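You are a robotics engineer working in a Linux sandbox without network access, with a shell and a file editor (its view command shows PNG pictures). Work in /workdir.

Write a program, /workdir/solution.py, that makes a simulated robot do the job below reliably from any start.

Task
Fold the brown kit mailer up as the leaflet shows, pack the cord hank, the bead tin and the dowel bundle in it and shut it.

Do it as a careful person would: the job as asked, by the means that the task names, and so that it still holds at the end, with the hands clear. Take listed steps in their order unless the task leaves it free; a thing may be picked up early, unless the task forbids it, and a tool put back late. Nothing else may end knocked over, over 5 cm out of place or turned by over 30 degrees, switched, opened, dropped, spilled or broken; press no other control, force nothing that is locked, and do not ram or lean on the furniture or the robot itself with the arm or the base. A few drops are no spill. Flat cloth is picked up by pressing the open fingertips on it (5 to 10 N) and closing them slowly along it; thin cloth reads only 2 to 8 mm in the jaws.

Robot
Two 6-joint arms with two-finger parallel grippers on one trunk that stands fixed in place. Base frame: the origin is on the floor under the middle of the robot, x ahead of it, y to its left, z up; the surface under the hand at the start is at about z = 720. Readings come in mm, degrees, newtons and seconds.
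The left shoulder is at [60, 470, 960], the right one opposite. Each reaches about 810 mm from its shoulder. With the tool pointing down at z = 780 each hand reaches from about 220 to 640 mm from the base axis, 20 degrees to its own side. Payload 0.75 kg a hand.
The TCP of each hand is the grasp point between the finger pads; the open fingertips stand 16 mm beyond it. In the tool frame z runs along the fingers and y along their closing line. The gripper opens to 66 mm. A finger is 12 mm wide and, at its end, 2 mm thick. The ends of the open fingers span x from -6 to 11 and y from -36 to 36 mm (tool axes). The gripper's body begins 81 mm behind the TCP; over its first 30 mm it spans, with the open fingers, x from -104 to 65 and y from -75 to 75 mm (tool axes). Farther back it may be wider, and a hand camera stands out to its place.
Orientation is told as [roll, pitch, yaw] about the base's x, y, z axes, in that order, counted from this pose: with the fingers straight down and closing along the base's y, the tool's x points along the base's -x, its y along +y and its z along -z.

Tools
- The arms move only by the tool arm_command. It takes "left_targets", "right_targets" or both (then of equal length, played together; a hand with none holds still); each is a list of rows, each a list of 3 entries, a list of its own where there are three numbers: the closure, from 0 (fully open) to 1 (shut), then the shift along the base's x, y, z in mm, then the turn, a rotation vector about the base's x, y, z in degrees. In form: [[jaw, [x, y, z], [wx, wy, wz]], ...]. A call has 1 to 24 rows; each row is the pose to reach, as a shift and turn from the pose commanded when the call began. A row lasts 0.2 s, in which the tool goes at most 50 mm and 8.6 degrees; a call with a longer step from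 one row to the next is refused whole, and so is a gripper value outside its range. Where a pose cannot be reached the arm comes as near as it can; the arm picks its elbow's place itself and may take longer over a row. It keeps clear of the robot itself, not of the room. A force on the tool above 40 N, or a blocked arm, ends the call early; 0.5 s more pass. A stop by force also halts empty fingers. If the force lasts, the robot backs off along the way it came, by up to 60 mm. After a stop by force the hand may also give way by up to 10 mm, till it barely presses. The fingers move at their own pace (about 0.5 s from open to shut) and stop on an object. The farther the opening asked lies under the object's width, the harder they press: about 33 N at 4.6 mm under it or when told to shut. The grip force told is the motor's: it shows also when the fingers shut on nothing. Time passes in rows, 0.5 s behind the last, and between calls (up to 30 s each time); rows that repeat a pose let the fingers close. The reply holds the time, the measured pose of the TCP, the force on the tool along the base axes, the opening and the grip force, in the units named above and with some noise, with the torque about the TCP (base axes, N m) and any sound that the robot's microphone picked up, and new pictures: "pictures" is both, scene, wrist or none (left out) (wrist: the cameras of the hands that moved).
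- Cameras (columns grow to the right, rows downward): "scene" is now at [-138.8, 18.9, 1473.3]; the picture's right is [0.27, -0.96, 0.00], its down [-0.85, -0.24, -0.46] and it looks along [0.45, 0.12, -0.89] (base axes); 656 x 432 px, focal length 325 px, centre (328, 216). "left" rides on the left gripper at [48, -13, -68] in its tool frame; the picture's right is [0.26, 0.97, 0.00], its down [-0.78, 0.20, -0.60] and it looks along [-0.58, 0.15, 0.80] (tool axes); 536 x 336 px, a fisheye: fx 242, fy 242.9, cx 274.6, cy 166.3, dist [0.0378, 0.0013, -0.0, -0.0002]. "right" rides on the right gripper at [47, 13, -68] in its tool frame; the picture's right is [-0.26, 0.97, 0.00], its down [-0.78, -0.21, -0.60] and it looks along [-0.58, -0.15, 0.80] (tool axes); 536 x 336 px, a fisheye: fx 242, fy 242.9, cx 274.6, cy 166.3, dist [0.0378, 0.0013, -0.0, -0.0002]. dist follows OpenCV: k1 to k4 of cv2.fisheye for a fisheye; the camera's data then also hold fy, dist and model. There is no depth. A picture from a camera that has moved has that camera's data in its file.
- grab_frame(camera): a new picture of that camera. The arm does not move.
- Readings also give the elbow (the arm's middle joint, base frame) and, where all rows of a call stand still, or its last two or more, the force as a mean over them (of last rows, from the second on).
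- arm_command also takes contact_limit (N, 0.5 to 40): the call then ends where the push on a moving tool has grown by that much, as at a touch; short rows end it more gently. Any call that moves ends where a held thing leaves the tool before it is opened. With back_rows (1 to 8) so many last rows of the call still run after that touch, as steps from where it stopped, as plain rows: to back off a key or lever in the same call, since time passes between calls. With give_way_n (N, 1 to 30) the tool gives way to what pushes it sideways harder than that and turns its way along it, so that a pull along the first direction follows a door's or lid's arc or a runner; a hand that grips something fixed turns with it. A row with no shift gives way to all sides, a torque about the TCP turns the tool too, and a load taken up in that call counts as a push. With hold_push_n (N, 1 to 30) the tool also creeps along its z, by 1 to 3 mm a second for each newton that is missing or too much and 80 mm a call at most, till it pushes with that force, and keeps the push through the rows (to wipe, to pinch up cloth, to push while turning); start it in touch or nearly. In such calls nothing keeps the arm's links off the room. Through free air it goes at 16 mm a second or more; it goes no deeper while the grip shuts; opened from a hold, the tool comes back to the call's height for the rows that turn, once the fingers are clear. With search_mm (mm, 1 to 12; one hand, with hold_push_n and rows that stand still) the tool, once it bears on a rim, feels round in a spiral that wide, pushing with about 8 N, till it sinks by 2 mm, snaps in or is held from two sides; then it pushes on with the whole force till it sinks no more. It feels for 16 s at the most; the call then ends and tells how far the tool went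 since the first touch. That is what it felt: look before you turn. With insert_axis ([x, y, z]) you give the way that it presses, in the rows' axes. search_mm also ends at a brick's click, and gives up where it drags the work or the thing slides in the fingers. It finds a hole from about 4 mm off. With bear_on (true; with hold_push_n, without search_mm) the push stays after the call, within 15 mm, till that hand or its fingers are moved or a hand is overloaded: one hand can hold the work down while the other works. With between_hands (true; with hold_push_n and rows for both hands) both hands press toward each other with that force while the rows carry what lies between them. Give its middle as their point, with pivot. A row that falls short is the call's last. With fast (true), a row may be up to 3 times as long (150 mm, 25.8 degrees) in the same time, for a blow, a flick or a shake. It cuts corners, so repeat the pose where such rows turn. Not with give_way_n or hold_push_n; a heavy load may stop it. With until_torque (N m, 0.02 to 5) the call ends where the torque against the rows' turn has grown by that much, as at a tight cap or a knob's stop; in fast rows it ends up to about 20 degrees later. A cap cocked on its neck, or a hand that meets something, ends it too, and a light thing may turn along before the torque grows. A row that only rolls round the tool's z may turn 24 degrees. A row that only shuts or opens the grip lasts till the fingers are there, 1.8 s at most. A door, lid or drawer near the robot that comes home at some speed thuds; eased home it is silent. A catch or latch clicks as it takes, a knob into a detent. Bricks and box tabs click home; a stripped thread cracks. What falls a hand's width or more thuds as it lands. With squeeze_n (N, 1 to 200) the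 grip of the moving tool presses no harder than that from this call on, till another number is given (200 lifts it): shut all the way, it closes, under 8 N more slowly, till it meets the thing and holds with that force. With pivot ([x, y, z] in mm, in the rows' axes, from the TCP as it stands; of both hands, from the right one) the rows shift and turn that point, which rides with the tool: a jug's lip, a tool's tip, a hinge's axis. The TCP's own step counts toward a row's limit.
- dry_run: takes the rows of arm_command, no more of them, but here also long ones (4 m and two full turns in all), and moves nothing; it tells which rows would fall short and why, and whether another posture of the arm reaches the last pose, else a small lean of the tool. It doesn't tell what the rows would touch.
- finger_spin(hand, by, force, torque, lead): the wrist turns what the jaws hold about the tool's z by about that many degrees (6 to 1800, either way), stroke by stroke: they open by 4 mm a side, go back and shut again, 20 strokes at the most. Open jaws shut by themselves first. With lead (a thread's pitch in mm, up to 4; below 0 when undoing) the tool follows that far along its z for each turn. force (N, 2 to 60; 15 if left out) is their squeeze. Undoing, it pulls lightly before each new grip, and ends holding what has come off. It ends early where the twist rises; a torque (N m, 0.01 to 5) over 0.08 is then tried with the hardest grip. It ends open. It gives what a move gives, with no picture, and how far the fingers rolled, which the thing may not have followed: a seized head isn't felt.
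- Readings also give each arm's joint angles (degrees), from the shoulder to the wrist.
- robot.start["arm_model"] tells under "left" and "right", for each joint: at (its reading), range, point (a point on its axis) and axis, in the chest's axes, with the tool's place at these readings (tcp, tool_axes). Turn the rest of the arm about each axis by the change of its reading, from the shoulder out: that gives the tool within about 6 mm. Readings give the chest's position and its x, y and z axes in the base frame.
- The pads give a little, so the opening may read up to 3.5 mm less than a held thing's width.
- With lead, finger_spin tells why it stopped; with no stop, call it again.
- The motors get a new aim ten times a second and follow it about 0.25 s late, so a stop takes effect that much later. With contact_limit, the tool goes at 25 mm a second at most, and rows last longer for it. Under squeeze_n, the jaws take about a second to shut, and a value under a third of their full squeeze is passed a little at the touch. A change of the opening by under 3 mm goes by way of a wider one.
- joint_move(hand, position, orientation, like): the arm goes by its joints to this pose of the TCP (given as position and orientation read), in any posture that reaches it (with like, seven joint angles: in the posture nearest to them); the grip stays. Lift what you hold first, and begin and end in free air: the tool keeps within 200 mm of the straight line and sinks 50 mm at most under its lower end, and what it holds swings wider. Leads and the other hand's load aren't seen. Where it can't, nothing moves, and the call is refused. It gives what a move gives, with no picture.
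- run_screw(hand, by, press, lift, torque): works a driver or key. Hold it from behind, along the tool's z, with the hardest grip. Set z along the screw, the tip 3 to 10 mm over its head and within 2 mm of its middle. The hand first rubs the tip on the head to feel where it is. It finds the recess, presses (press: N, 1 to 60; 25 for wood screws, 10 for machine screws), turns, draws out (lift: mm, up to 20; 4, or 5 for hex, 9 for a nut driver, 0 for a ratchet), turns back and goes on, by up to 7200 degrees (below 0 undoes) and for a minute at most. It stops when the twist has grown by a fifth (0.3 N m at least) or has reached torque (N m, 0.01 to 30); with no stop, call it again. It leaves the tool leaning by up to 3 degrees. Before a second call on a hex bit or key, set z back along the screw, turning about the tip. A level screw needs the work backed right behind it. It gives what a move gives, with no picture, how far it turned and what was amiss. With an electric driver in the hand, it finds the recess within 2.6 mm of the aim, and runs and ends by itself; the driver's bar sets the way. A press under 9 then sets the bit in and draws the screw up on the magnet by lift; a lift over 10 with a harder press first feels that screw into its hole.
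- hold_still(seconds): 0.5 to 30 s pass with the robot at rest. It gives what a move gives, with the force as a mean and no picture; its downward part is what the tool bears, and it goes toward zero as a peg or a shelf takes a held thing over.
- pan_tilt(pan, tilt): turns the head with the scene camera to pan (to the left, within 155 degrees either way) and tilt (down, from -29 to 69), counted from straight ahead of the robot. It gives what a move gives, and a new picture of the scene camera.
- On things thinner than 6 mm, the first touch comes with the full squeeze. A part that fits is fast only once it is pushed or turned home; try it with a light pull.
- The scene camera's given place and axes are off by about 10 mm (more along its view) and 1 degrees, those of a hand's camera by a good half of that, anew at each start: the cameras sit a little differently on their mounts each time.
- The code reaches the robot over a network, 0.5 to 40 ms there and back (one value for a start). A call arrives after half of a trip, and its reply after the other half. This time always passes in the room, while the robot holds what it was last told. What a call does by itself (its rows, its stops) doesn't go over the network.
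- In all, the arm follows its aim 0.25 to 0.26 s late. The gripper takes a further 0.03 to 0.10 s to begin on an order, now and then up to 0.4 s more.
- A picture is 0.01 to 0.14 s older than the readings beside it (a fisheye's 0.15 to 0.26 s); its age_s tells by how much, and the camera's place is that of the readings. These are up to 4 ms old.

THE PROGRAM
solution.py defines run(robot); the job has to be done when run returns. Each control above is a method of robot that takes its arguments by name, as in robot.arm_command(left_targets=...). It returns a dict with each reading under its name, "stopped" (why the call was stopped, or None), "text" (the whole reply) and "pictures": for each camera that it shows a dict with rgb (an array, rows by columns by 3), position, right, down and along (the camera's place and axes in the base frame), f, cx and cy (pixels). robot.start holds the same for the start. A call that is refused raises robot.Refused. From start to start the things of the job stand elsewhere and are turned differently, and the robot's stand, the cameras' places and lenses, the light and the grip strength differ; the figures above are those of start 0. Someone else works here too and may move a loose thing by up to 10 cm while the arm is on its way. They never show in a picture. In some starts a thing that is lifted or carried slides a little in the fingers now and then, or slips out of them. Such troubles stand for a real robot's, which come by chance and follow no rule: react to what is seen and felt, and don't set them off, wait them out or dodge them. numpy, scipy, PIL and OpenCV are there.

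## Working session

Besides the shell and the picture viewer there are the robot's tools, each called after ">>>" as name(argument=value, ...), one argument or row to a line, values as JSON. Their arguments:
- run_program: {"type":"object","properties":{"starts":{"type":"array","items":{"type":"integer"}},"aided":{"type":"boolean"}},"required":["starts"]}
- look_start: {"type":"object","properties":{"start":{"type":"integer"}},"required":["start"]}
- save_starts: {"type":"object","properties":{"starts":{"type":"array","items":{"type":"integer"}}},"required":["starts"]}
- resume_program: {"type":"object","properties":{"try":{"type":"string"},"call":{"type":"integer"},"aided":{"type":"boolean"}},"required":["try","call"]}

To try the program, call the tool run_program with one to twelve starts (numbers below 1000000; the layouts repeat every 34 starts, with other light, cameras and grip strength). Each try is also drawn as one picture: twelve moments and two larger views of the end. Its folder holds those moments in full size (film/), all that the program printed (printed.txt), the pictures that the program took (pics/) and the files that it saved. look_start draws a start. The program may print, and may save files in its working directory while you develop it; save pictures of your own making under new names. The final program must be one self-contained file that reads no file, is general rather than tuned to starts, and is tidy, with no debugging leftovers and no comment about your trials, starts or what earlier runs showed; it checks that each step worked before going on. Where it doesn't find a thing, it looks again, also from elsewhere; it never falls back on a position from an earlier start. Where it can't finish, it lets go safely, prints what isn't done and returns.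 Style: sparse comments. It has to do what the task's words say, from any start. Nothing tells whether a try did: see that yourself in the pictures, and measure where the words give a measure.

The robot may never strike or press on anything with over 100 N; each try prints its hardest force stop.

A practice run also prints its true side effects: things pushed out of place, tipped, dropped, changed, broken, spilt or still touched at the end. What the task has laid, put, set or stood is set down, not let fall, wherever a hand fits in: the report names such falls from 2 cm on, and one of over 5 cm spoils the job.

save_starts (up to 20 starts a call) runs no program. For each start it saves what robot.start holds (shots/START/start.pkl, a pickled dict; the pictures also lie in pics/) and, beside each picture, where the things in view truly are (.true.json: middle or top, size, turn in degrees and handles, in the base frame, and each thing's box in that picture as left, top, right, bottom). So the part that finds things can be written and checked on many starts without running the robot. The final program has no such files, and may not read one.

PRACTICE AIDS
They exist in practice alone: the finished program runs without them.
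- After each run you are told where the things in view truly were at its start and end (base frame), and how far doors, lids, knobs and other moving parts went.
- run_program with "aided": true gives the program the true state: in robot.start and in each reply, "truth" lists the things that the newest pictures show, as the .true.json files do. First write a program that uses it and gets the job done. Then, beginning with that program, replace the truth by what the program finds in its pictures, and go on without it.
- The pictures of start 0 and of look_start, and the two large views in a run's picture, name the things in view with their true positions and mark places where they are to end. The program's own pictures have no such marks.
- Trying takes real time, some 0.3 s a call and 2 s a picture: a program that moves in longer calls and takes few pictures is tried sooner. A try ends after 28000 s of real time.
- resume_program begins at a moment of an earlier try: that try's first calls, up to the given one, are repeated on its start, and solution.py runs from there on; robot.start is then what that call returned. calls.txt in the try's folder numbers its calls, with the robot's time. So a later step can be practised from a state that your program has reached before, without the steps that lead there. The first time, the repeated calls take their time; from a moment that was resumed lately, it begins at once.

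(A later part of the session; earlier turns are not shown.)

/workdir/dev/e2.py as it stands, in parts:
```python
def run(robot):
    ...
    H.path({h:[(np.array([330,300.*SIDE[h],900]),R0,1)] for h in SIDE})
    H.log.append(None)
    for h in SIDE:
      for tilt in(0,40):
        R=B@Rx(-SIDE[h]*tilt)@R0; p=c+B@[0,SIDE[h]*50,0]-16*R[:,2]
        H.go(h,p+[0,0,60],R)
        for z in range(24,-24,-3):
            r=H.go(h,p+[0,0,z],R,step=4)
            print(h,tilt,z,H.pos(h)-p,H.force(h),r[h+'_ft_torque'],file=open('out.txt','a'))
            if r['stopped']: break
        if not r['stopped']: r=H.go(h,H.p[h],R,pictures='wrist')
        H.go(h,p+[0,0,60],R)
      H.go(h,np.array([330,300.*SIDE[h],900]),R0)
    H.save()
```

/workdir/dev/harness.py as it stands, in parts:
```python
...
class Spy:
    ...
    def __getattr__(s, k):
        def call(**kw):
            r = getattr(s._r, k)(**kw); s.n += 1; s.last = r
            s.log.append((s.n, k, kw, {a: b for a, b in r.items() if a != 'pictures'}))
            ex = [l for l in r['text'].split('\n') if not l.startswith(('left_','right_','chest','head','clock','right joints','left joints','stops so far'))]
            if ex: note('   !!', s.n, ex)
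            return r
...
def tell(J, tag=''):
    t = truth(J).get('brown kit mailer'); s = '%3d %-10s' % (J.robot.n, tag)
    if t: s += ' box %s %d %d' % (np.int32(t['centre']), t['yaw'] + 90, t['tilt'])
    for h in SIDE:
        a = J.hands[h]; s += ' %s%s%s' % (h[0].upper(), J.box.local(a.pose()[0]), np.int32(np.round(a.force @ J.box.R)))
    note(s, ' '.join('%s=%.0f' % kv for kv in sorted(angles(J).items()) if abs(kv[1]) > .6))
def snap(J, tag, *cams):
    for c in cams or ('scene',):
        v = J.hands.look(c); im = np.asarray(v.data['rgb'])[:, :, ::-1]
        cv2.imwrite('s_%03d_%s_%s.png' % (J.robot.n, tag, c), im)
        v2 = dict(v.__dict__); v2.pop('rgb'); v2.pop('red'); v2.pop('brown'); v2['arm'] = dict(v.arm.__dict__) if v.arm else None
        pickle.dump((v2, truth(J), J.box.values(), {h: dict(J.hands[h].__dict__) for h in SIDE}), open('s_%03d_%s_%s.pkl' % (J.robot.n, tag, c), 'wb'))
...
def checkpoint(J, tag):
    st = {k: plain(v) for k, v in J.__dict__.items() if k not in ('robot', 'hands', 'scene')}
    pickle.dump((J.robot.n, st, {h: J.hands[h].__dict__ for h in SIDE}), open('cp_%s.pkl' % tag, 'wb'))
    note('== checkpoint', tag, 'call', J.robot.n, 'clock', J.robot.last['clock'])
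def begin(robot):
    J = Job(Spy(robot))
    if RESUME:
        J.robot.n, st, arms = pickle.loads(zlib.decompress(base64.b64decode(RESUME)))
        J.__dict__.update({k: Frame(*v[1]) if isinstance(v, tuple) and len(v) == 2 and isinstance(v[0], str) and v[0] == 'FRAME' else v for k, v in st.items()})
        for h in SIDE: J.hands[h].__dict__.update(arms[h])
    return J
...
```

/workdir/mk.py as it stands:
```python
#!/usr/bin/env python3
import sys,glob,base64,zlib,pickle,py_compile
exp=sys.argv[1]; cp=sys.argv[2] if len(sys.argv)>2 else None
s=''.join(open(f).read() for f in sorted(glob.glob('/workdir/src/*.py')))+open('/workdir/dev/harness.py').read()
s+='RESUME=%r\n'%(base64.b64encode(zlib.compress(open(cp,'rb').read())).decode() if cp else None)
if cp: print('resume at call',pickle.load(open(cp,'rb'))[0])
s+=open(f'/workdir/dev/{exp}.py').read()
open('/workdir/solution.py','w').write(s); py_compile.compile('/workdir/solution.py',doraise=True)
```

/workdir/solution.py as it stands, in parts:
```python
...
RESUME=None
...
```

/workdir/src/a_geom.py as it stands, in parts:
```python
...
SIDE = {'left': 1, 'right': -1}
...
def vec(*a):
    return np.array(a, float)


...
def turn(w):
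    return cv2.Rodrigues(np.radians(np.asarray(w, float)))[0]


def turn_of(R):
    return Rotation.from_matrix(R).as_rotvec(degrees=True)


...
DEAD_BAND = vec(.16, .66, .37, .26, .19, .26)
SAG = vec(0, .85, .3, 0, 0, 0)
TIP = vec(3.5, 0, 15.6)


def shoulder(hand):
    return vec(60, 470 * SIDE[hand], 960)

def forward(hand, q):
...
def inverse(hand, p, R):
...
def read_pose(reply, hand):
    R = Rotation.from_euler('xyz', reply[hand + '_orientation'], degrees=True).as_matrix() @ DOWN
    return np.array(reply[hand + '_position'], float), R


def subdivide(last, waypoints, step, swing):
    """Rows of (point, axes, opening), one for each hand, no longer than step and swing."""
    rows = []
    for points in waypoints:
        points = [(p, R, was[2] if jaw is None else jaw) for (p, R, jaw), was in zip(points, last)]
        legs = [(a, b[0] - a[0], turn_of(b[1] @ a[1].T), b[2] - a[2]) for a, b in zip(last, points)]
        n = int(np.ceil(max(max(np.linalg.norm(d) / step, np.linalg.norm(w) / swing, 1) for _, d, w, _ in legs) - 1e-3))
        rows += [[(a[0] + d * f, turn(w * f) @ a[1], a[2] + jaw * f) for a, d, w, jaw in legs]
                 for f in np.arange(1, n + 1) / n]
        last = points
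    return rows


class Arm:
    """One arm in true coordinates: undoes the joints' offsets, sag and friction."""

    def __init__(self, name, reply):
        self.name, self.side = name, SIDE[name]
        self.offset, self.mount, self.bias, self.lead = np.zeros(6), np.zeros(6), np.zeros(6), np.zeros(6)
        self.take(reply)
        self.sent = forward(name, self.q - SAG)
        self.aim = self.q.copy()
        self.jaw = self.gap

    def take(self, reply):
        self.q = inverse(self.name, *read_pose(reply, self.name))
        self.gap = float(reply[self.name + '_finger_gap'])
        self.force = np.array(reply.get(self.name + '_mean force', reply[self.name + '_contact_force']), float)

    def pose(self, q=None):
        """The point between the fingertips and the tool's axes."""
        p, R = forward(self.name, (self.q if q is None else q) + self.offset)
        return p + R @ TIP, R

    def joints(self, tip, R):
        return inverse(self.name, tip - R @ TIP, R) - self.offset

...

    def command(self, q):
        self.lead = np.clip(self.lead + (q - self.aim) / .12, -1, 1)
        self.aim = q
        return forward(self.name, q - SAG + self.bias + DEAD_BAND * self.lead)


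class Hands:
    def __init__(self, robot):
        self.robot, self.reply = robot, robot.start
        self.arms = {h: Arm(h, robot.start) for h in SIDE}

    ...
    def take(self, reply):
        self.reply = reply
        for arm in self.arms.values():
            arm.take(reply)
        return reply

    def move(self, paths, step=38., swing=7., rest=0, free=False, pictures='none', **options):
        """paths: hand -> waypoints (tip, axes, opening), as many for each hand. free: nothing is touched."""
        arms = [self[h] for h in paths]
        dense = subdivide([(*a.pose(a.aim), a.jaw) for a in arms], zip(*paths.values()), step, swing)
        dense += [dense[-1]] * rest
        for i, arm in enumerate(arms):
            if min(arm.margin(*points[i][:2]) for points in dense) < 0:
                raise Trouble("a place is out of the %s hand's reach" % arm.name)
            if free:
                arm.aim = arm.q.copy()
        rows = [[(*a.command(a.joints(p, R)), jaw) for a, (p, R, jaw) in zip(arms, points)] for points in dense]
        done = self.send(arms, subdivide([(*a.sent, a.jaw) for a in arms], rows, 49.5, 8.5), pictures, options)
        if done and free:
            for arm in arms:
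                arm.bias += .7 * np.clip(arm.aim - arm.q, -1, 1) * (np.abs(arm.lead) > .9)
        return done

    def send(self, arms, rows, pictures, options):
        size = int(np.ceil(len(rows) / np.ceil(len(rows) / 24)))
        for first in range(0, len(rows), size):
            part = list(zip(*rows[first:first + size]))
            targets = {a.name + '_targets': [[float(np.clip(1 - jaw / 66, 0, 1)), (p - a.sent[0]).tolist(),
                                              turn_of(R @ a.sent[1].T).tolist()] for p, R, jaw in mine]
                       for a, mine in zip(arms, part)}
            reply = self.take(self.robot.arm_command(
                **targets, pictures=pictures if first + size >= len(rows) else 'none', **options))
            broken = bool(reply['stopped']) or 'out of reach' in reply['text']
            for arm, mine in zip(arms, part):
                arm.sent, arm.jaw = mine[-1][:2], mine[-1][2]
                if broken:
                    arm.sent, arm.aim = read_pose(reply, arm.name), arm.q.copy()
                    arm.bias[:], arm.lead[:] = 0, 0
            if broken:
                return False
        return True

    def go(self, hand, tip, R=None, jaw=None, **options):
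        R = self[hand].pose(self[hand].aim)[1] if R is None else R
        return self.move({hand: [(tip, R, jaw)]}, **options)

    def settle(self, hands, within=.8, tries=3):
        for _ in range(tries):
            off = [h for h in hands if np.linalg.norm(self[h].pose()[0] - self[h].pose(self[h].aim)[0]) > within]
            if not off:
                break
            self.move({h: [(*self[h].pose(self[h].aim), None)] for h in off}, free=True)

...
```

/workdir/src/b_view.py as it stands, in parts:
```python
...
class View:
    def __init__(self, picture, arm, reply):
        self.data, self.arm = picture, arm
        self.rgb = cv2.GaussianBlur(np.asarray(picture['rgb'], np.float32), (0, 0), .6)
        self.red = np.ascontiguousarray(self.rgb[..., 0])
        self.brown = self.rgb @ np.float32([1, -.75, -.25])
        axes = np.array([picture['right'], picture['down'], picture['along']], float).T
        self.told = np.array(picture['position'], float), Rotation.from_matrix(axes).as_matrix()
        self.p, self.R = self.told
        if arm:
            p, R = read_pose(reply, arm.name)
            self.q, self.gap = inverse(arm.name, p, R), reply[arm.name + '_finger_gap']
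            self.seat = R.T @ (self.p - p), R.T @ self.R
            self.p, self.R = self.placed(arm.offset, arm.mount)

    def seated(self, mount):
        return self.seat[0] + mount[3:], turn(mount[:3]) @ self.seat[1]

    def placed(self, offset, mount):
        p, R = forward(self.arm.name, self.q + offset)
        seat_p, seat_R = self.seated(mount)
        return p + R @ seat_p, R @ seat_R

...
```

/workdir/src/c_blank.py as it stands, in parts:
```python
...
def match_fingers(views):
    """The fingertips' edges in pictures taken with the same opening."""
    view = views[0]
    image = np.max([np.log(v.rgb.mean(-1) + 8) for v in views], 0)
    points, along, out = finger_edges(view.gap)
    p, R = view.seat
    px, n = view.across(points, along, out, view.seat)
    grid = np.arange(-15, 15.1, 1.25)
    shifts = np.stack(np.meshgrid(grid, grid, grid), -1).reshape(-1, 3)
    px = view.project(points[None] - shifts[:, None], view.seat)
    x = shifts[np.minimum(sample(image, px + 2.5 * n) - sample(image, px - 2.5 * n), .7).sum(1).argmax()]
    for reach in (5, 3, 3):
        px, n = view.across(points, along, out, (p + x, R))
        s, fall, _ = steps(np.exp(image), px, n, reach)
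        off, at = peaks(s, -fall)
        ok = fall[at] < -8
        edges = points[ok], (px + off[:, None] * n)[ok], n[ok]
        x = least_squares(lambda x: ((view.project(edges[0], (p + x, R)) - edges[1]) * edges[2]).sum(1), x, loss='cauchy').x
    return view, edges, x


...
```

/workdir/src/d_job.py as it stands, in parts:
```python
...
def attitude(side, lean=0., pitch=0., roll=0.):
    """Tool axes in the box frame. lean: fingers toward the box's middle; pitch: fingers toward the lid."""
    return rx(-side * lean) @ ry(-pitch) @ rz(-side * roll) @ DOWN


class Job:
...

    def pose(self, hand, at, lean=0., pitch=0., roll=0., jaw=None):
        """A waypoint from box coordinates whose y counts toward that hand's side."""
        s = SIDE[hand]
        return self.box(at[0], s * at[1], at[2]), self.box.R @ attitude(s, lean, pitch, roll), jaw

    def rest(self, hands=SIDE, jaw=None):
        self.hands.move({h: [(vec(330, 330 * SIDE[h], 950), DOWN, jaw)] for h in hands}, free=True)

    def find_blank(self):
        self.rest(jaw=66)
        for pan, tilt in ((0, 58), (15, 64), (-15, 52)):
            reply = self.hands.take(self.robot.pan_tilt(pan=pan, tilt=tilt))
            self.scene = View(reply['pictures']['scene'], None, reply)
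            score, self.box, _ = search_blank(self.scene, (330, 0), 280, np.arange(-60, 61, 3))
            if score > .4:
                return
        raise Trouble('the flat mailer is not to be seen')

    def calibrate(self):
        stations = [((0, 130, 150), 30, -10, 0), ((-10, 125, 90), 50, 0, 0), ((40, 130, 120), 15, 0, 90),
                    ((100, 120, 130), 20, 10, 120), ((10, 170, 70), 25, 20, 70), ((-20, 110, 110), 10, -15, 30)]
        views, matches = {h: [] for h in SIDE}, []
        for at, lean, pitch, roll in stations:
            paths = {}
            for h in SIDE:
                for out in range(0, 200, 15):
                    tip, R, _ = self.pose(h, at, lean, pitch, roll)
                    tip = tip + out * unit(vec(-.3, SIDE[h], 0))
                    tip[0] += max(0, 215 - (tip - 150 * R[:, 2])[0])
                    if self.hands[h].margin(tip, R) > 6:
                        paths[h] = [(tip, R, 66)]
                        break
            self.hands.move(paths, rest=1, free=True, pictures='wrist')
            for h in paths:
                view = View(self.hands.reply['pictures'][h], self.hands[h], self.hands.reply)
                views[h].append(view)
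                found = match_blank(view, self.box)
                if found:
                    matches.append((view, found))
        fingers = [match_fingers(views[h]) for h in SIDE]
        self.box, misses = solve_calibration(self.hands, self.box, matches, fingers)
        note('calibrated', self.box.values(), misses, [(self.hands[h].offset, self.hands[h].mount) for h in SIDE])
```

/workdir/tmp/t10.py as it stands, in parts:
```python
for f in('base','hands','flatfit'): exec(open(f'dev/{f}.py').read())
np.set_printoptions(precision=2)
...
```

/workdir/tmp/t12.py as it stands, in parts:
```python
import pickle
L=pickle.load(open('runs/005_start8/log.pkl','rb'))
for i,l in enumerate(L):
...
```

```bash
cd /workdir; cat $(ls -d runs/* | tail -1)/out.txt
```

```text
calibrated [351.   19.   -0.8] [1.5 0.8 0.8 0.7 1.4 1.3 1.5 0.7 1.4 0.6 1.5 0.9] [(array([-3. , -1. ,  0.8,  4.2,  1.6,  1.2]), array([-0.3, -0.2,  0.1, -8.4,  6.8, 14.6])), (array([ 0.4,  0.8, -0.8, -1.4, -1.3,  2.6]), array([ 0.2,  0. ,  0.1, -4.8, -3.5,  0.6]))]
  8 cal        box [343  16 721] -1 0 L[ -4.7 118.8 117.1][-7  6  2] R[  -1.2 -107.4  100.3][-7 -8  1] 
 11 ready      box [343  16 721] -1 0 L[ -0.2 140.3 100.5][ 4 -3 -6] R[  -0.4 -140.3  100.2][ 5  4 -4] 
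== checkpoint cal call 11 clock 22.9
 12 hover      box [343  16 721] -1 0 L[-1.8 27.8 14.6][-3  5  5] R[  -0.4 -140.3  100.3][ 5  4 -5] 
 15 hover      box [343  16 721] -1 0 L[-0.2 29.9 13. ][ 1 -1 -3] R[  -0.6 -140.3  100.6][ 5  4 -5] 
 16 hold       box [347  11 721] -1 0 L[ 4.5 23.2 10.7][-7 10 21] R[  -0.6 -140.4  100.7][ 5  3 -5] 
 17 above      box [347  11 721] -1 0 L[ 4.8 23.  10.7][-6  9 20] R[ -74.8 -148.5   40.8][1 1 4] 
 18 above      box [347  11 721] -1 0 L[ 4.8 22.9 10.7][-7  9 20] R[ -75.8 -147.8    8.3][-3 -3  5] 
 21 above      box [347  11 721] -1 0 L[ 5.  22.7 10.7][-6  8 20] R[ -76.7 -147.7    8.3][ 0 -1 -6] 
 22 down       box [347  11 721] -1 0 L[ 4.6 22.6 10.6][-7  8 19] R[ -75.8 -147.1    0.9][-2 -2  6] 
 23 push143    box [347  11 721] -1 0 L[ 4.7 22.6 10.5][-6  8 19] R[ -75.  -144.9   -0.6][-4 -7  6] 
 24 push139    box [348  11 721] -1 0 L[ 5.8 23.  10.5][-6  7 19] R[ -71.9 -143.6   -0.5][ -5 -11  11] 
 25 push136    box [348  11 721] -2 0 L[ 6.6 23.2 10.6][-6  9 18] R[ -69.7 -142.6   -0.6][ -5 -13   9] 
 26 push133    box [349  12 721] -3 0 L[ 7.5 23.9 10.3][-5  8 19] R[ -68.6 -140.9   -0.4][ -3 -14  11] 
   !! 27 ['taken']
Traceback (most recent call last):
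  File "solution.py", line 579, in run
    try: main(J)
         ~~~~^^^
  File "solution.py", line 595, in main
    snap(J,'edge','right','left')
    ~~~~^^^^^^^^^^^^^^^^^^^^^^^^^
  File "solution.py", line 559, in snap
    v = J.hands.look(c); im = np.asarray(v.data['rgb'])[:, :, ::-1]
  File "solution.py", line 215, in look
    reply = self.take(self.robot.grab_frame(camera=camera))
  File "solution.py", line 164, in take
    arm.take(reply)
    ~~~~~~~~^^^^^^^
  File "solution.py", line 131, in take
    self.q = inverse(self.name, *read_pose(reply, self.name))
                                 ~~~~~~~~~^^^^^^^^^^^^^^^^^^
  File "solution.py", line 102, in read_pose
    R = Rotation.from_euler('xyz', reply[hand + '_orientation'], degrees=True).as_matrix() @ DOWN
                                   ~~~~~^^^^^^^^^^^^^^^^^^^^^^^
KeyError: 'left_orientation'
```

```bash
cd /workdir; cat > tmp/t13.py <<'E'
for f in('base','hands','flatfit'): exec(open(f'dev/{f}.py').read())
np.set_printoptions(precision=2)
L=pickle.load(open('runs/005_start8/log.pkl','rb')); k=L.index(None)
init={'left':[0.14,0.36,6.21,-0.04,-0.12,0.21],'right':[1.41,2.27,8.31,-0.36,0.05,-0.22]}
for h in SIDE:
    E=[];T=[]; x=np.array(init[h])
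    for i,l in enumerate(L):
        if l is None: continue
        cp,cR,r=l
        if r['stopped'] and h in r['stopped']: break
        qm=ik(h,np.array(r[h+'_position']),rpy(r[h+'_orientation'])); qc=ik(h,cp[h]+x[:3],cR[h]@rv(x[3:6]))
        W=np.r_[r.get(h+'_mean force',r[h+'_contact_force']),r[h+'_ft_torque']]; J=jac(h,qm); J=J.copy()
        tau=J.T@W
        E.append(qm-qc);T.append(tau)
        if i>k and W[2]>6: print(h,i,'F',W,'e',qm-qc,'tau',tau)
E
python3 tmp/t13.py
cat > tmp/t14.py <<'E'
import cv2,numpy as np,glob
f=sorted(glob.glob('runs/007_start14/pics/*_left.png'))[1:7]
ims=[cv2.imread(x) for x in f]; ims.append(np.max(ims,0)); ims.append(ims[0]*0)
cv2.imwrite('tmp/a.jpg',cv2.resize(np.vstack([np.hstack(ims[:4]),np.hstack(ims[4:])]),None,fx=.7,fy=.7))
E
python3 tmp/t14.py
```

```text
left 72 F [-2.29  3.85  6.26  0.18  0.11 -0.01] e [-0.06  0.16  0.49  0.21 -0.04  0.02] tau [ 0.   -1.92  0.43 -0.01  1.12 -0.01]
left 73 F [-3.97  6.35 12.19  0.29  0.13 -0.02] e [-0.06 -0.17  0.45  0.21  0.33  0.03] tau [ 0.09 -4.1   0.28 -0.02  1.84 -0.02]
left 74 F [-6.14 10.71 17.17  0.33  0.2  -0.03] e [-0.05 -0.49  0.39  0.19  0.57  0.04] tau [-0.09 -5.45  1.   -0.05  2.88 -0.03]
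left 75 F [-6.68 11.2  20.99  0.36  0.27  0.  ] e [-0.04 -0.87  0.5   0.16  0.55  0.07] tau [-0.01 -7.16  0.4   0.03  3.07 -0.  ]
left 76 F [-6.81 11.42 23.49  0.33  0.27 -0.05] e [-0.04 -1.17  0.43  0.15  0.78  0.08] tau [ 0.03 -8.39 -0.14  0.01  3.08 -0.05]
left 77 F [-8.6  14.86 28.08  0.37  0.3  -0.04] e [-0.04 -1.53  0.47  0.12  0.83  0.1 ] tau [-0.09 -9.82  0.25 -0.01  3.88 -0.04]
right 110 F [-1.1  -2.75  8.93 -0.18  0.21 -0.04] e [-0.05  0.13  0.11  0.1   0.51 -0.6 ] tau [-0.25 -3.35 -0.6   0.03  0.86  0.04]
right 111 F [-3.05 -6.08 14.63 -0.24  0.24 -0.02] e [-0.06 -0.23  0.13  0.1   0.84 -0.61] tau [-0.24 -5.15 -0.29  0.01  1.71  0.02]
right 112 F [ -5.61 -10.18  22.12  -0.35   0.4    0.04] e [-0.07 -0.58  0.13  0.1   1.19 -0.61] tau [-0.13 -7.48  0.11  0.05  2.86 -0.04]
right 113 F [ -7.01 -12.46  25.6   -0.42   0.41   0.03] e [-0.01 -0.93  0.12  0.02  1.42 -0.6 ] tau [-0.11 -8.5   0.43  0.04  3.46 -0.03]
right 114 F [ -7.46 -13.31  29.36  -0.47   0.48   0.08] e [-0.02 -1.33  0.22  0.    1.5  -0.69] tau [ -0.08 -10.02   0.02   0.03   3.71  -0.08]
right 115 F [ -8.92 -16.49  32.9   -0.49   0.53   0.09] e [-0.02 -1.68  0.19 -0.02  1.66 -0.78] tau [ -0.25 -10.94   0.6   -0.     4.42  -0.09]
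```

View /workdir/tmp/a.jpg

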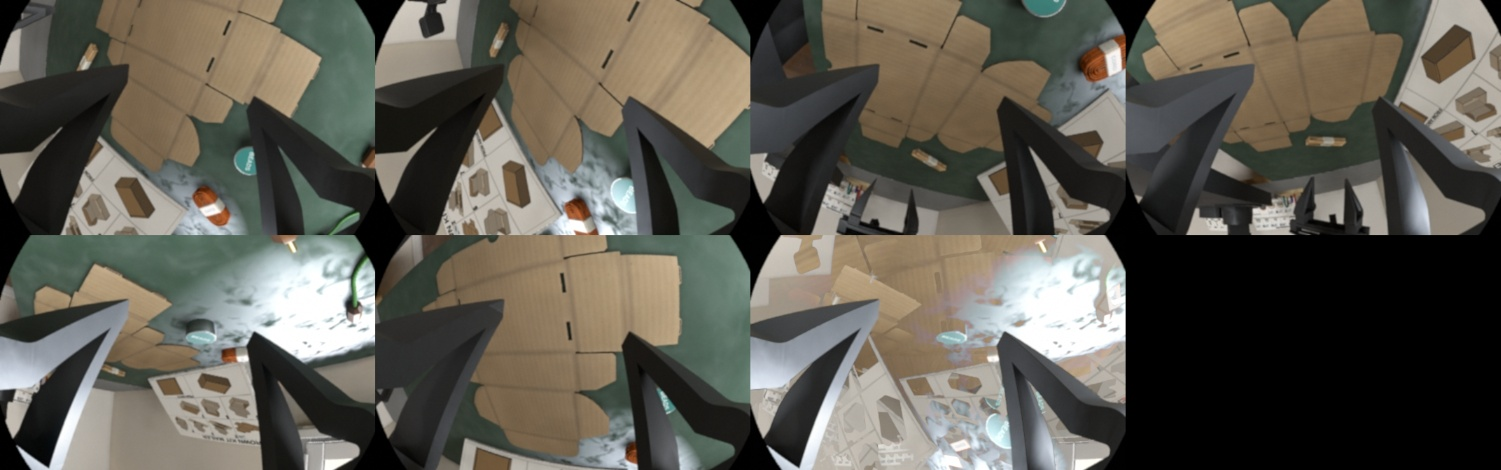

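```bash
cd /workdir; python3 - <<'E'
s=open('src/c_blank.py').read()
s=s.replace("image = np.max([np.log(v.rgb.mean(-1) + 8) for v in views], 0)","image = np.mean([np.log(v.rgb.mean(-1) + 8) for v in views], 0)")
open('src/c_blank.py','w').write(s)
s=open('src/a_geom.py').read()
s=s.replace('''        reply = self.take(self.robot.grab_frame(camera=camera))
        return View(reply['pictures'][camera], None if camera == 'scene' else self[camera], reply)''','''        return View(self.robot.grab_frame(camera=camera)['pictures'][camera], self.arms.get(camera))''')
s=s.replace('''        self.jaw = self.gap

''','''        self.jaw = self.gap
        (p, R), (camera_p, camera_R) = read_pose(reply, name), camera_pose(reply['pictures'][name])
        self.seat = R.T @ (camera_p - p), R.T @ camera_R

''',1)
s=s.replace('''def subdivide(''','''def camera_pose(picture):
    axes = np.array([picture['right'], picture['down'], picture['along']], float).T
    return np.array(picture['position'], float), Rotation.from_matrix(axes).as_matrix()


def subdivide(''',1)
open('src/a_geom.py','w').write(s)
s=open('src/b_view.py').read()
a=s.index("        axes = np.array"); b=s.index("    def seated")
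s=s[:a]+'''        self.p, self.R = camera_pose(picture)
        if arm:
            self.seat, self.gap = arm.seat, arm.gap
            R = self.R @ arm.seat[1].T
            self.q = inverse(arm.name, self.p - R @ arm.seat[0], R)
            self.p, self.R = self.placed(arm.offset, arm.mount)

'''+s[b:]
s=s.replace("def __init__(self, picture, arm, reply):","def __init__(self, picture, arm=None):")
open('src/b_view.py','w').write(s)
s=open('src/d_job.py').read()
s=s.replace(", None, reply)",")").replace(", self.hands[h], self.hands.reply)",", self.hands[h])")
open('src/d_job.py','w').write(s)
s=open('dev/harness.py').read()
s=s.replace("            r = getattr(s._r, k)(**kw); s.n += 1; s.last = r\n","            r = getattr(s._r, k)(**kw); s.n += 1; s.last = dict(s.last, **r)\n").replace("'stops so far'","'stops so far','taken'")
s=s.replace("    J = Job(Spy(robot))\n","""    if RESUME:
        arms = pickle.loads(zlib.decompress(base64.b64decode(RESUME)))[2]; robot.start['pictures'] = {h: dict(position=[0,0,0],right=[1,0,0],down=[0,1,0],along=[0,0,1]) for h in SIDE}
    J = Job(Spy(robot))
""")
open('dev/harness.py','w').write(s)
E
cat > tmp/t15.py <<'E'
import pickle
exec(open('src/a_geom.py').read())
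from importlib.machinery import SourceFileLoader
b={}; exec(open('dev/base.py').read(),b)
np.set_printoptions(precision=2,suppress=True,linewidth=170)
L=pickle.load(open('runs/007_start14/log.pkl','rb'))
for h,n0,n1 in(('right',21,26),('left',15,16)):
  for n,k,kw,r in L:
    if n==n0: p,R=read_pose(r,h); q0=inverse(h,p,R); t0=None
    if n0<=n<=n1:
        if n>n0: row=kw[h+'_targets'][-1]; p=p+row[1]; R=turn(row[2])@R
        q=inverse(h,*read_pose(r,h)); W=np.r_[r[h+'_contact_force'],r[h+'_ft_torque']]; tau=b['jac'](h,q).T@W
        print(n,'e',q-inverse(h,p,R),'tau',tau,W)
E
python3 tmp/t15.py
```

```text
21 e [0. 0. 0. 0. 0. 0.] tau [-0.09  2.4   1.4  -0.27 -0.89 -0.04] [-0.3  -1.3  -5.7   0.05  0.03  0.09]
22 e [ 0.07 -1.47  0.11  0.21 -0.36  0.07] tau [ 0.05 -1.56  0.38 -0.18  0.35 -0.04] [-1.6  -2.4   6.1  -0.26 -0.01  0.04]
23 e [-0.46 -1.32  0.31  0.22  0.03 -0.88] tau [-0.09 -0.75  2.1  -0.6   0.28 -0.14] [-3.7  -7.    5.8   0.24  0.    0.21]
24 e [-1.05 -1.32  0.53  0.63  0.21 -1.55] tau [-0.65 -2.15  2.63 -0.65  0.49 -0.16] [ -4.7  -10.9   11.3    0.17  -0.04   0.2 ]
25 e [-1.39 -1.4   0.6   0.66 -0.02 -1.39] tau [-1.3  -1.13  3.52 -0.53 -0.03 -0.01] [ -4.7  -13.     9.4    0.24   0.01   0.04]
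26 e [-1.68 -1.46  0.71  0.54  0.02 -1.47] tau [-1.76 -1.92  3.1  -0.54  0.03 -0.15] [ -3.5  -14.    11.3    0.19  -0.01   0.22]
15 e [0. 0. 0. 0. 0. 0.] tau [-0.15  1.35  0.34 -0.15 -0.24 -0.05] [ 1.   -0.8  -3.2   0.06 -0.02 -0.05]
16 e [-0.02 -2.73  0.19  0.56  0.7  -0.12] tau [ 0.24 -7.91 -0.37  0.1   1.84 -0.04] [-7.   10.5  21.4  -0.04  0.21 -0.19]
```

```bash
cd /workdir; python3 - <<'E'
s=open('src/a_geom.py').read()
s=s.replace("SAG = vec(0, .85, .3, 0, 0, 0)\n","SAG = vec(0, .85, .3, 0, 0, 0)\nSTIFFNESS = vec(1., 4.6, 4., .9, 3., .2)  # N m per degree\n")
s=s.replace('''    def command(self, q):
        self.lead = np.clip(self.lead + (q - self.aim) / .12, -1, 1)
        self.aim = q
        return forward(self.name, q - SAG + self.bias + DEAD_BAND * self.lead)
''','''    def jacobian(self, q):
        tip = self.pose(q)[0]
        return np.array([self.pose(q + step)[0] - tip for step in np.eye(6) * .01]) * 100

    def command(self, q, push):
        self.lead = np.clip(self.lead + (q - self.aim) / .12, -1, 1)
        self.aim, self.push = q, push
        strain = np.degrees(self.jacobian(q) @ push / 1000) / STIFFNESS if push.any() else 0
        return forward(self.name, q - SAG + self.bias + DEAD_BAND * self.lead + strain)

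    def here(self):
        return Way(*self.pose(self.aim), self.jaw, self.push)
''')
s=s.replace("        self.jaw = self.gap\n","        self.jaw, self.push = self.gap, np.zeros(3)\n")
a=s.index("def subdivide("); b=s.index("class Arm")
s=s[:a]+'''def subdivide(last, waypoints, step, swing):
    """Rows of waypoints, one for each hand, no longer than step and swing."""
    rows = []
    for points in waypoints:
        points = [b._replace(jaw=a.jaw) if b.jaw is None else b for a, b in zip(last, points)]
        legs = [(a, b, turn_of(b.R @ a.R.T)) for a, b in zip(last, points)]
        n = int(np.ceil(max(max(np.linalg.norm(b.p - a.p) / step, np.linalg.norm(w) / swing, 1) for a, b, w in legs) - 1e-3))
        rows += [[Way(a.p + (b.p - a.p) * f, turn(w * f) @ a.R, a.jaw + (b.jaw - a.jaw) * f, a.push + (b.push - a.push) * f)
                  for a, b, w in legs] for f in np.arange(1, n + 1) / n]
        last = points
    return rows


'''+s[b:]
s=s.replace("TIP = vec(3.5, 0, 15.6)\n","TIP = vec(3.5, 0, 15.6)\n\n# A waypoint: the point between the fingertips, the tool's axes, the opening and a force to exert there.\nWay = namedtuple('Way', 'p R jaw push', defaults=(None, np.zeros(3)))\n")
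s=s.replace("import cv2\n","from collections import namedtuple\n\nimport cv2\n")
s=s.replace("dense = subdivide([(*a.pose(a.aim), a.jaw) for a in arms]","dense = subdivide([a.here() for a in arms]")
s=s.replace("rows = [[(*a.command(a.joints(p, R)), jaw) for a, (p, R, jaw) in zip(arms, points)] for points in dense]","rows = [[Way(*a.command(a.joints(w.p, w.R), w.push), w.jaw) for a, w in zip(arms, points)] for points in dense]")
s=s.replace("subdivide([(*a.sent, a.jaw) for a in arms]","subdivide([Way(*a.sent, a.jaw) for a in arms]")
s=s.replace("for p, R, jaw in mine]","for p, R, jaw, _ in mine]")
s=s.replace("arm.bias[:], arm.lead[:] = 0, 0","arm.bias, arm.lead, arm.push = np.zeros(6), np.zeros(6), np.zeros(3)")
a=s.index("    def go(self"); b=s.index("    def settle")
s=s[:a]+'''    def go(self, hand, *waypoints, **options):
        return self.move({hand: waypoints}, **options)

'''+s[b:]
s=s.replace("{h: [(*self[h].pose(self[h].aim), None)] for h in off}","{h: [self[h].here()] for h in off}")
open('src/a_geom.py','w').write(s)
s=open('src/d_job.py').read()
s=s.replace("roll=0., jaw=None):","roll=0., jaw=None, push=(0, 0, 0)):")
s=s.replace("return self.box(at[0], s * at[1], at[2]), self.box.R @ attitude(s, lean, pitch, roll), jaw","return Way(self.box(at[0], s * at[1], at[2]), self.box.R @ attitude(s, lean, pitch, roll), jaw,\n                   self.box.R @ vec(push[0], s * push[1], push[2]))")
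s=s.replace("[(vec(330","[Way(vec(330").replace("tip, R, _ = self.pose(h, at, lean, pitch, roll)","tip, R = self.pose(h, at, lean, pitch, roll)[:2]").replace("[(tip, R, 66)]","[Way(tip, R, 66)]")
open('src/d_job.py','w').write(s)
E
cat > dev/x1.py <<'E'
def main(J):
    H=J.hands; P=J.pose
    J.find_blank(); J.calibrate(); tell(J,'cal')
    H.move({h:[P(h,(0,140,100),35,jaw=0)] for h in SIDE},free=True); H.settle(SIDE); tell(J,'ready')
    checkpoint(J,'cal')
    h='left'
    H.go(h,P(h,(-10,-10,14),40),free=True); tell(J,'hover')
    H.go(h,P(h,(-10,-10,3),40),P(h,(-10,-10,3),40,push=(0,0,-15)),step=4); tell(J,'hold')
    checkpoint(J,'hold')
    h='right'
    H.go(h,P(h,(-77,150,40),45),P(h,(-77,148,8),45),free=True); tell(J,'above')
    H.go(h,P(h,(-77,148,0),45),step=4); tell(J,'down')
    for v,f in ((143,0),(139,0),(139,2),(139,4)): H.go(h,P(h,(-77,v,0),45,push=(0,-f,0)),step=3); tell(J,'push%d'%v)
    snap(J,'edge','right','left')
    for v,z,f in ((139,3,4),(139,6,4),(137,12,2),(125,18,0),(110,22,0),(95,25,0),(88,25,0)):
        H.go(h,P(h,(-77,v,z),45,push=(0,-f,0)),step=3); tell(J,'lift')
    H.go(h,P(h,(-77,150,60),45),step=10); tell(J,'off')
    H.take(J.robot.hold_still(seconds=10)); tell(J,'wait')
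    snap(J,'end','right')
E
./mk.py x1
```

```text
(no output)
```

>>> run_program(
  starts=[14],
  aided=true,
)

```text
start 14: the program ran to its end; ended at 53 s after 32 calls; force stops 0; side effects: kit box is still touched; picture: runs/008_start14/film.png
truly, at the start (base frame, mm): brown kit mailer middle [343.0, 16.0, 721.0], turned -91.0 degrees; cord hank middle [587.0, 211.0, 730.0], turned -115.0 degrees; brown kit mailer inside top [347.0, 16.0, 723.0], turned -91.0 degrees; bead tin middle [462.0, 215.0, 730.0], turned 17.0 degrees; dowel bundle middle [479.0, -205.0, 728.0], turned -31.0 degrees; brown kit mailer right back ear middle [423.0, -99.0, 721.0], turned to 0.0 degrees (shut 90.0, open 0.0); brown kit mailer right outer wall middle [341.0, -107.0, 721.0], turned to -0.0 degrees (shut 90.0, open 0.0); brown kit mailer right wall top middle [340.0, -139.0, 721.0], turned to 0.0 degrees (shut 90.0, open 0.0); brown kit mailer right inner wall middle [339.0, -171.0, 721.0], turned to 0.0 degrees (shut 90.0, open 0.0); brown kit mailer right lid wing middle [506.0, -91.0, 721.0], turned to 0.0 degrees (shut 90.0, open 0.0); brown kit mailer back wall middle [427.0, 14.0, 721.0], turned to -0.0 degrees (shut 90.0, open 0.0); brown kit mailer right front ear middle [259.0, -96.0, 721.0], turned to -0.0 degrees (shut 90.0, open 0.0); brown kit mailer left wall top middle [347.0, 171.0, 721.0], turned to 0.0 degrees (shut 90.0, open 0.0); brown kit mailer left inner wall middle [347.0, 202.0, 721.0], turned to 0.0 degrees (shut 90.0, open 0.0); brown kit mailer left outer wall middle [346.0, 138.0, 721.0], turned to -0.0 degrees (shut 90.0, open 0.0); brown kit mailer lid middle [508.0, 12.0, 721.0], turned to -0.0 degrees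 (shut 90.0, open 0.0)
truly, at the end (base frame, mm): brown kit mailer middle [344.0, 15.0, 721.0], turned -91.0 degrees; cord hank middle [587.0, 211.0, 730.0], turned -115.0 degrees; brown kit mailer inside top [348.0, 15.0, 723.0], turned -91.0 degrees; dowel bundle middle [479.0, -205.0, 728.0], turned -31.0 degrees; brown kit mailer front wall middle [261.0, 17.0, 721.0], turned to 0.0 degrees (shut 90.0, open 0.0); brown kit mailer right front ear middle [260.0, -96.0, 722.0], turned to 0.0 degrees (shut 90.0, open 0.0); brown kit mailer back wall middle [427.0, 14.0, 721.0], turned to 0.0 degrees (shut 90.0, open 0.0); brown kit mailer right wall top middle [340.0, -139.0, 722.0], turned to -0.0 degrees (shut 90.0, open 0.0); brown kit mailer right inner wall middle [340.0, -171.0, 722.0], turned to -0.0 degrees (shut 90.0, open 0.0); brown kit mailer right outer wall middle [341.0, -107.0, 721.0], turned to 0.0 degrees (shut 90.0, open 0.0); brown kit mailer left outer wall middle [346.0, 138.0, 721.0], turned to 0.0 degrees (shut 90.0, open 0.0); brown kit mailer left front ear middle [264.0, 131.0, 722.0], turned to 0.0 degrees (shut 90.0, open 0.0); brown kit mailer left back ear middle [428.0, 127.0, 722.0], turned to 0.0 degrees (shut 90.0, open 0.0); brown kit mailer right back ear middle [423.0, -100.0, 721.0], turned to 0.0 degrees (shut 90.0, open 0.0); brown kit mailer left wall top middle [347.0, 170.0, 722.0], turned to -0.0 degrees (shut 90.0, open 0.0); brown kit mailer lid middle [508.0, 12.0, 722.0], turned to -0.0 degrees (shut 90.0, open 0.0)
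truly, parts that move: brown kit mailer right back ear turns from 90 (shut) to 0 (open) degrees: 0 at the start, 0 to 0 on the way, 0 at the end; brown kit mailer right outer wall turns from 90 (shut) to 0 (open) degrees: -0 at the start, -0 to -0 on the way, 0 at the end; brown kit mailer right wall top turns from 90 (shut) to 0 (open) degrees: 0 at the start, 0 to 0 on the way, -0 at the end; brown kit mailer right inner wall turns from 90 (shut) to 0 (open) degrees: 0 at the start, 0 to 0 on the way, -0 at the end; brown kit mailer right lid wing turns from 90 (shut) to 0 (open) degrees: 0 at the start, 0 to 0 on the way, 0 at the end; brown kit mailer back wall turns from 90 (shut) to 0 (open) degrees: -0 at the start, -0 to -0 on the way, 0 at the end; brown kit mailer right front ear turns from 90 (shut) to 0 (open) degrees: -0 at the start, -0 to 9.3 on the way, 0 at the end; brown kit mailer left wall top turns from 90 (shut) to 0 (open) degrees: 0 at the start, 0 to 0 on the way, -0 at the end
```

```bash
cd /workdir; cat $(ls -d runs/* | tail -1)/out.txt
```

```text
calibrated [351.4  16.7  -0.6] [0.8 0.6 0.8 0.5 1.4 1.  0.9 1.1 1.2 1.3 0.8 0.8] [(array([-2.4,  0.3, -0.6,  3.1,  1.4,  1.8]), array([ 0.2, -0.6, -0.6, -6.1,  3.4,  8.9])), (array([ 0. ,  0.5, -0.4, -1.1, -1.1,  2. ]), array([ 0.2,  0.1,  0.1, -5. , -3.7,  1.8]))]
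  8 cal        box [343  16 721] -1 0 L[ -3.5 117.5 111.4][-8  6  1] R[   0.  -110.3  100.2][-7 -8  1] 
 12 ready      box [343  16 721] -1 0 L[  1.2 138.5 101.6][ 5 -3 -3] R[  -0.9 -139.3  100.5][ 8  5 -4] 
== checkpoint cal call 12 clock 23.4
 13 hover      box [343  16 721] -1 0 L[-10.8  -7.9  14.1][-3  5  5] R[  -1.1 -139.1  100.5][ 6  3 -3] 
 14 hold       box [344  15 721] -1 0 L[ -8.2 -10.7   3.9][-4  5 22] R[  -1.2 -139.2  100.6][ 6  4 -3] 
== checkpoint hold call 14 clock 26.3
 15 above      box [344  15 721] -1 0 L[ -8.2 -10.8   3.9][-3  5 21] R[ -76.8 -147.1    8.2][-2 -3  6] 
 16 down       box [344  15 721] -1 0 L[ -8.1 -10.8   3.9][-3  4 20] R[ -77.  -146.9    1.5][-4 -4  9] 
 17 push143    box [344  15 721] -1 0 L[ -8.2 -10.7   3.8][-2  5 20] R[ -75.  -144.7    1.5][ -7 -14  18] 
 18 push139    box [344  15 721] -1 0 L[ -8.1 -10.7   3.8][-2  4 20] R[ -73.5 -142.3    1.4][ -9 -15  17] 
 19 push139    box [344  15 721] -1 0 L[ -8.2 -10.7   3.8][-2  4 22] R[ -72.7 -140.6    1.4][ -5 -10  10] 
 20 push139    box [344  15 721] -1 0 L[ -8.1 -10.7   3.8][-2  4 21] R[ -72.6 -139.1    1.5][ -6 -13  10] 
 23 lift       box [344  15 721] -1 0 L[ -8.2 -10.8   3.8][-3  4 22] R[ -72.8 -139.4    2.4][  4  -2 -10] rFE=1
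 24 lift       box [344  15 721] -1 0 L[ -8.2 -10.8   3.8][-3  5 22] R[ -72.8 -138.8    7. ][  4  -1 -10] rFE=6
 25 lift       box [344  15 721] -1 0 L[ -8.2 -10.8   3.8][-2  4 21] R[ -74.1 -138.4   10.5][ 3  0 -9] rFE=9
 26 lift       box [344  15 721] -1 0 L[ -8.2 -10.8   3.8][-2  5 21] R[ -75.4 -124.7   18.1][-1 -2 -8] 
 27 lift       box [344  15 721] -1 0 L[ -8.2 -10.8   3.8][-3  4 20] R[ -76.1 -111.    21.4][-1 -2 -7] 
 28 lift       box [344  15 721] -1 0 L[ -8.2 -10.8   3.8][-2  4 21] R[-75.  -95.6  25.5][-3 -5  3] 
 29 lift       box [344  15 721] -1 0 L[ -8.1 -10.8   3.9][-2  4 20] R[-75.4 -88.8  24.9][-3 -6  3] 
 30 off        box [344  15 721] -1 0 L[ -8.1 -10.9   3.9][-2  2 21] R[ -75.5 -150.9   59. ][ 5  5 -6] 
 31 wait       box [344  15 721] -1 0 L[ -8.1 -10.9   3.9][-2  4 21] R[ -76.1 -151.3   60.2][ 3  3 -6] 
```

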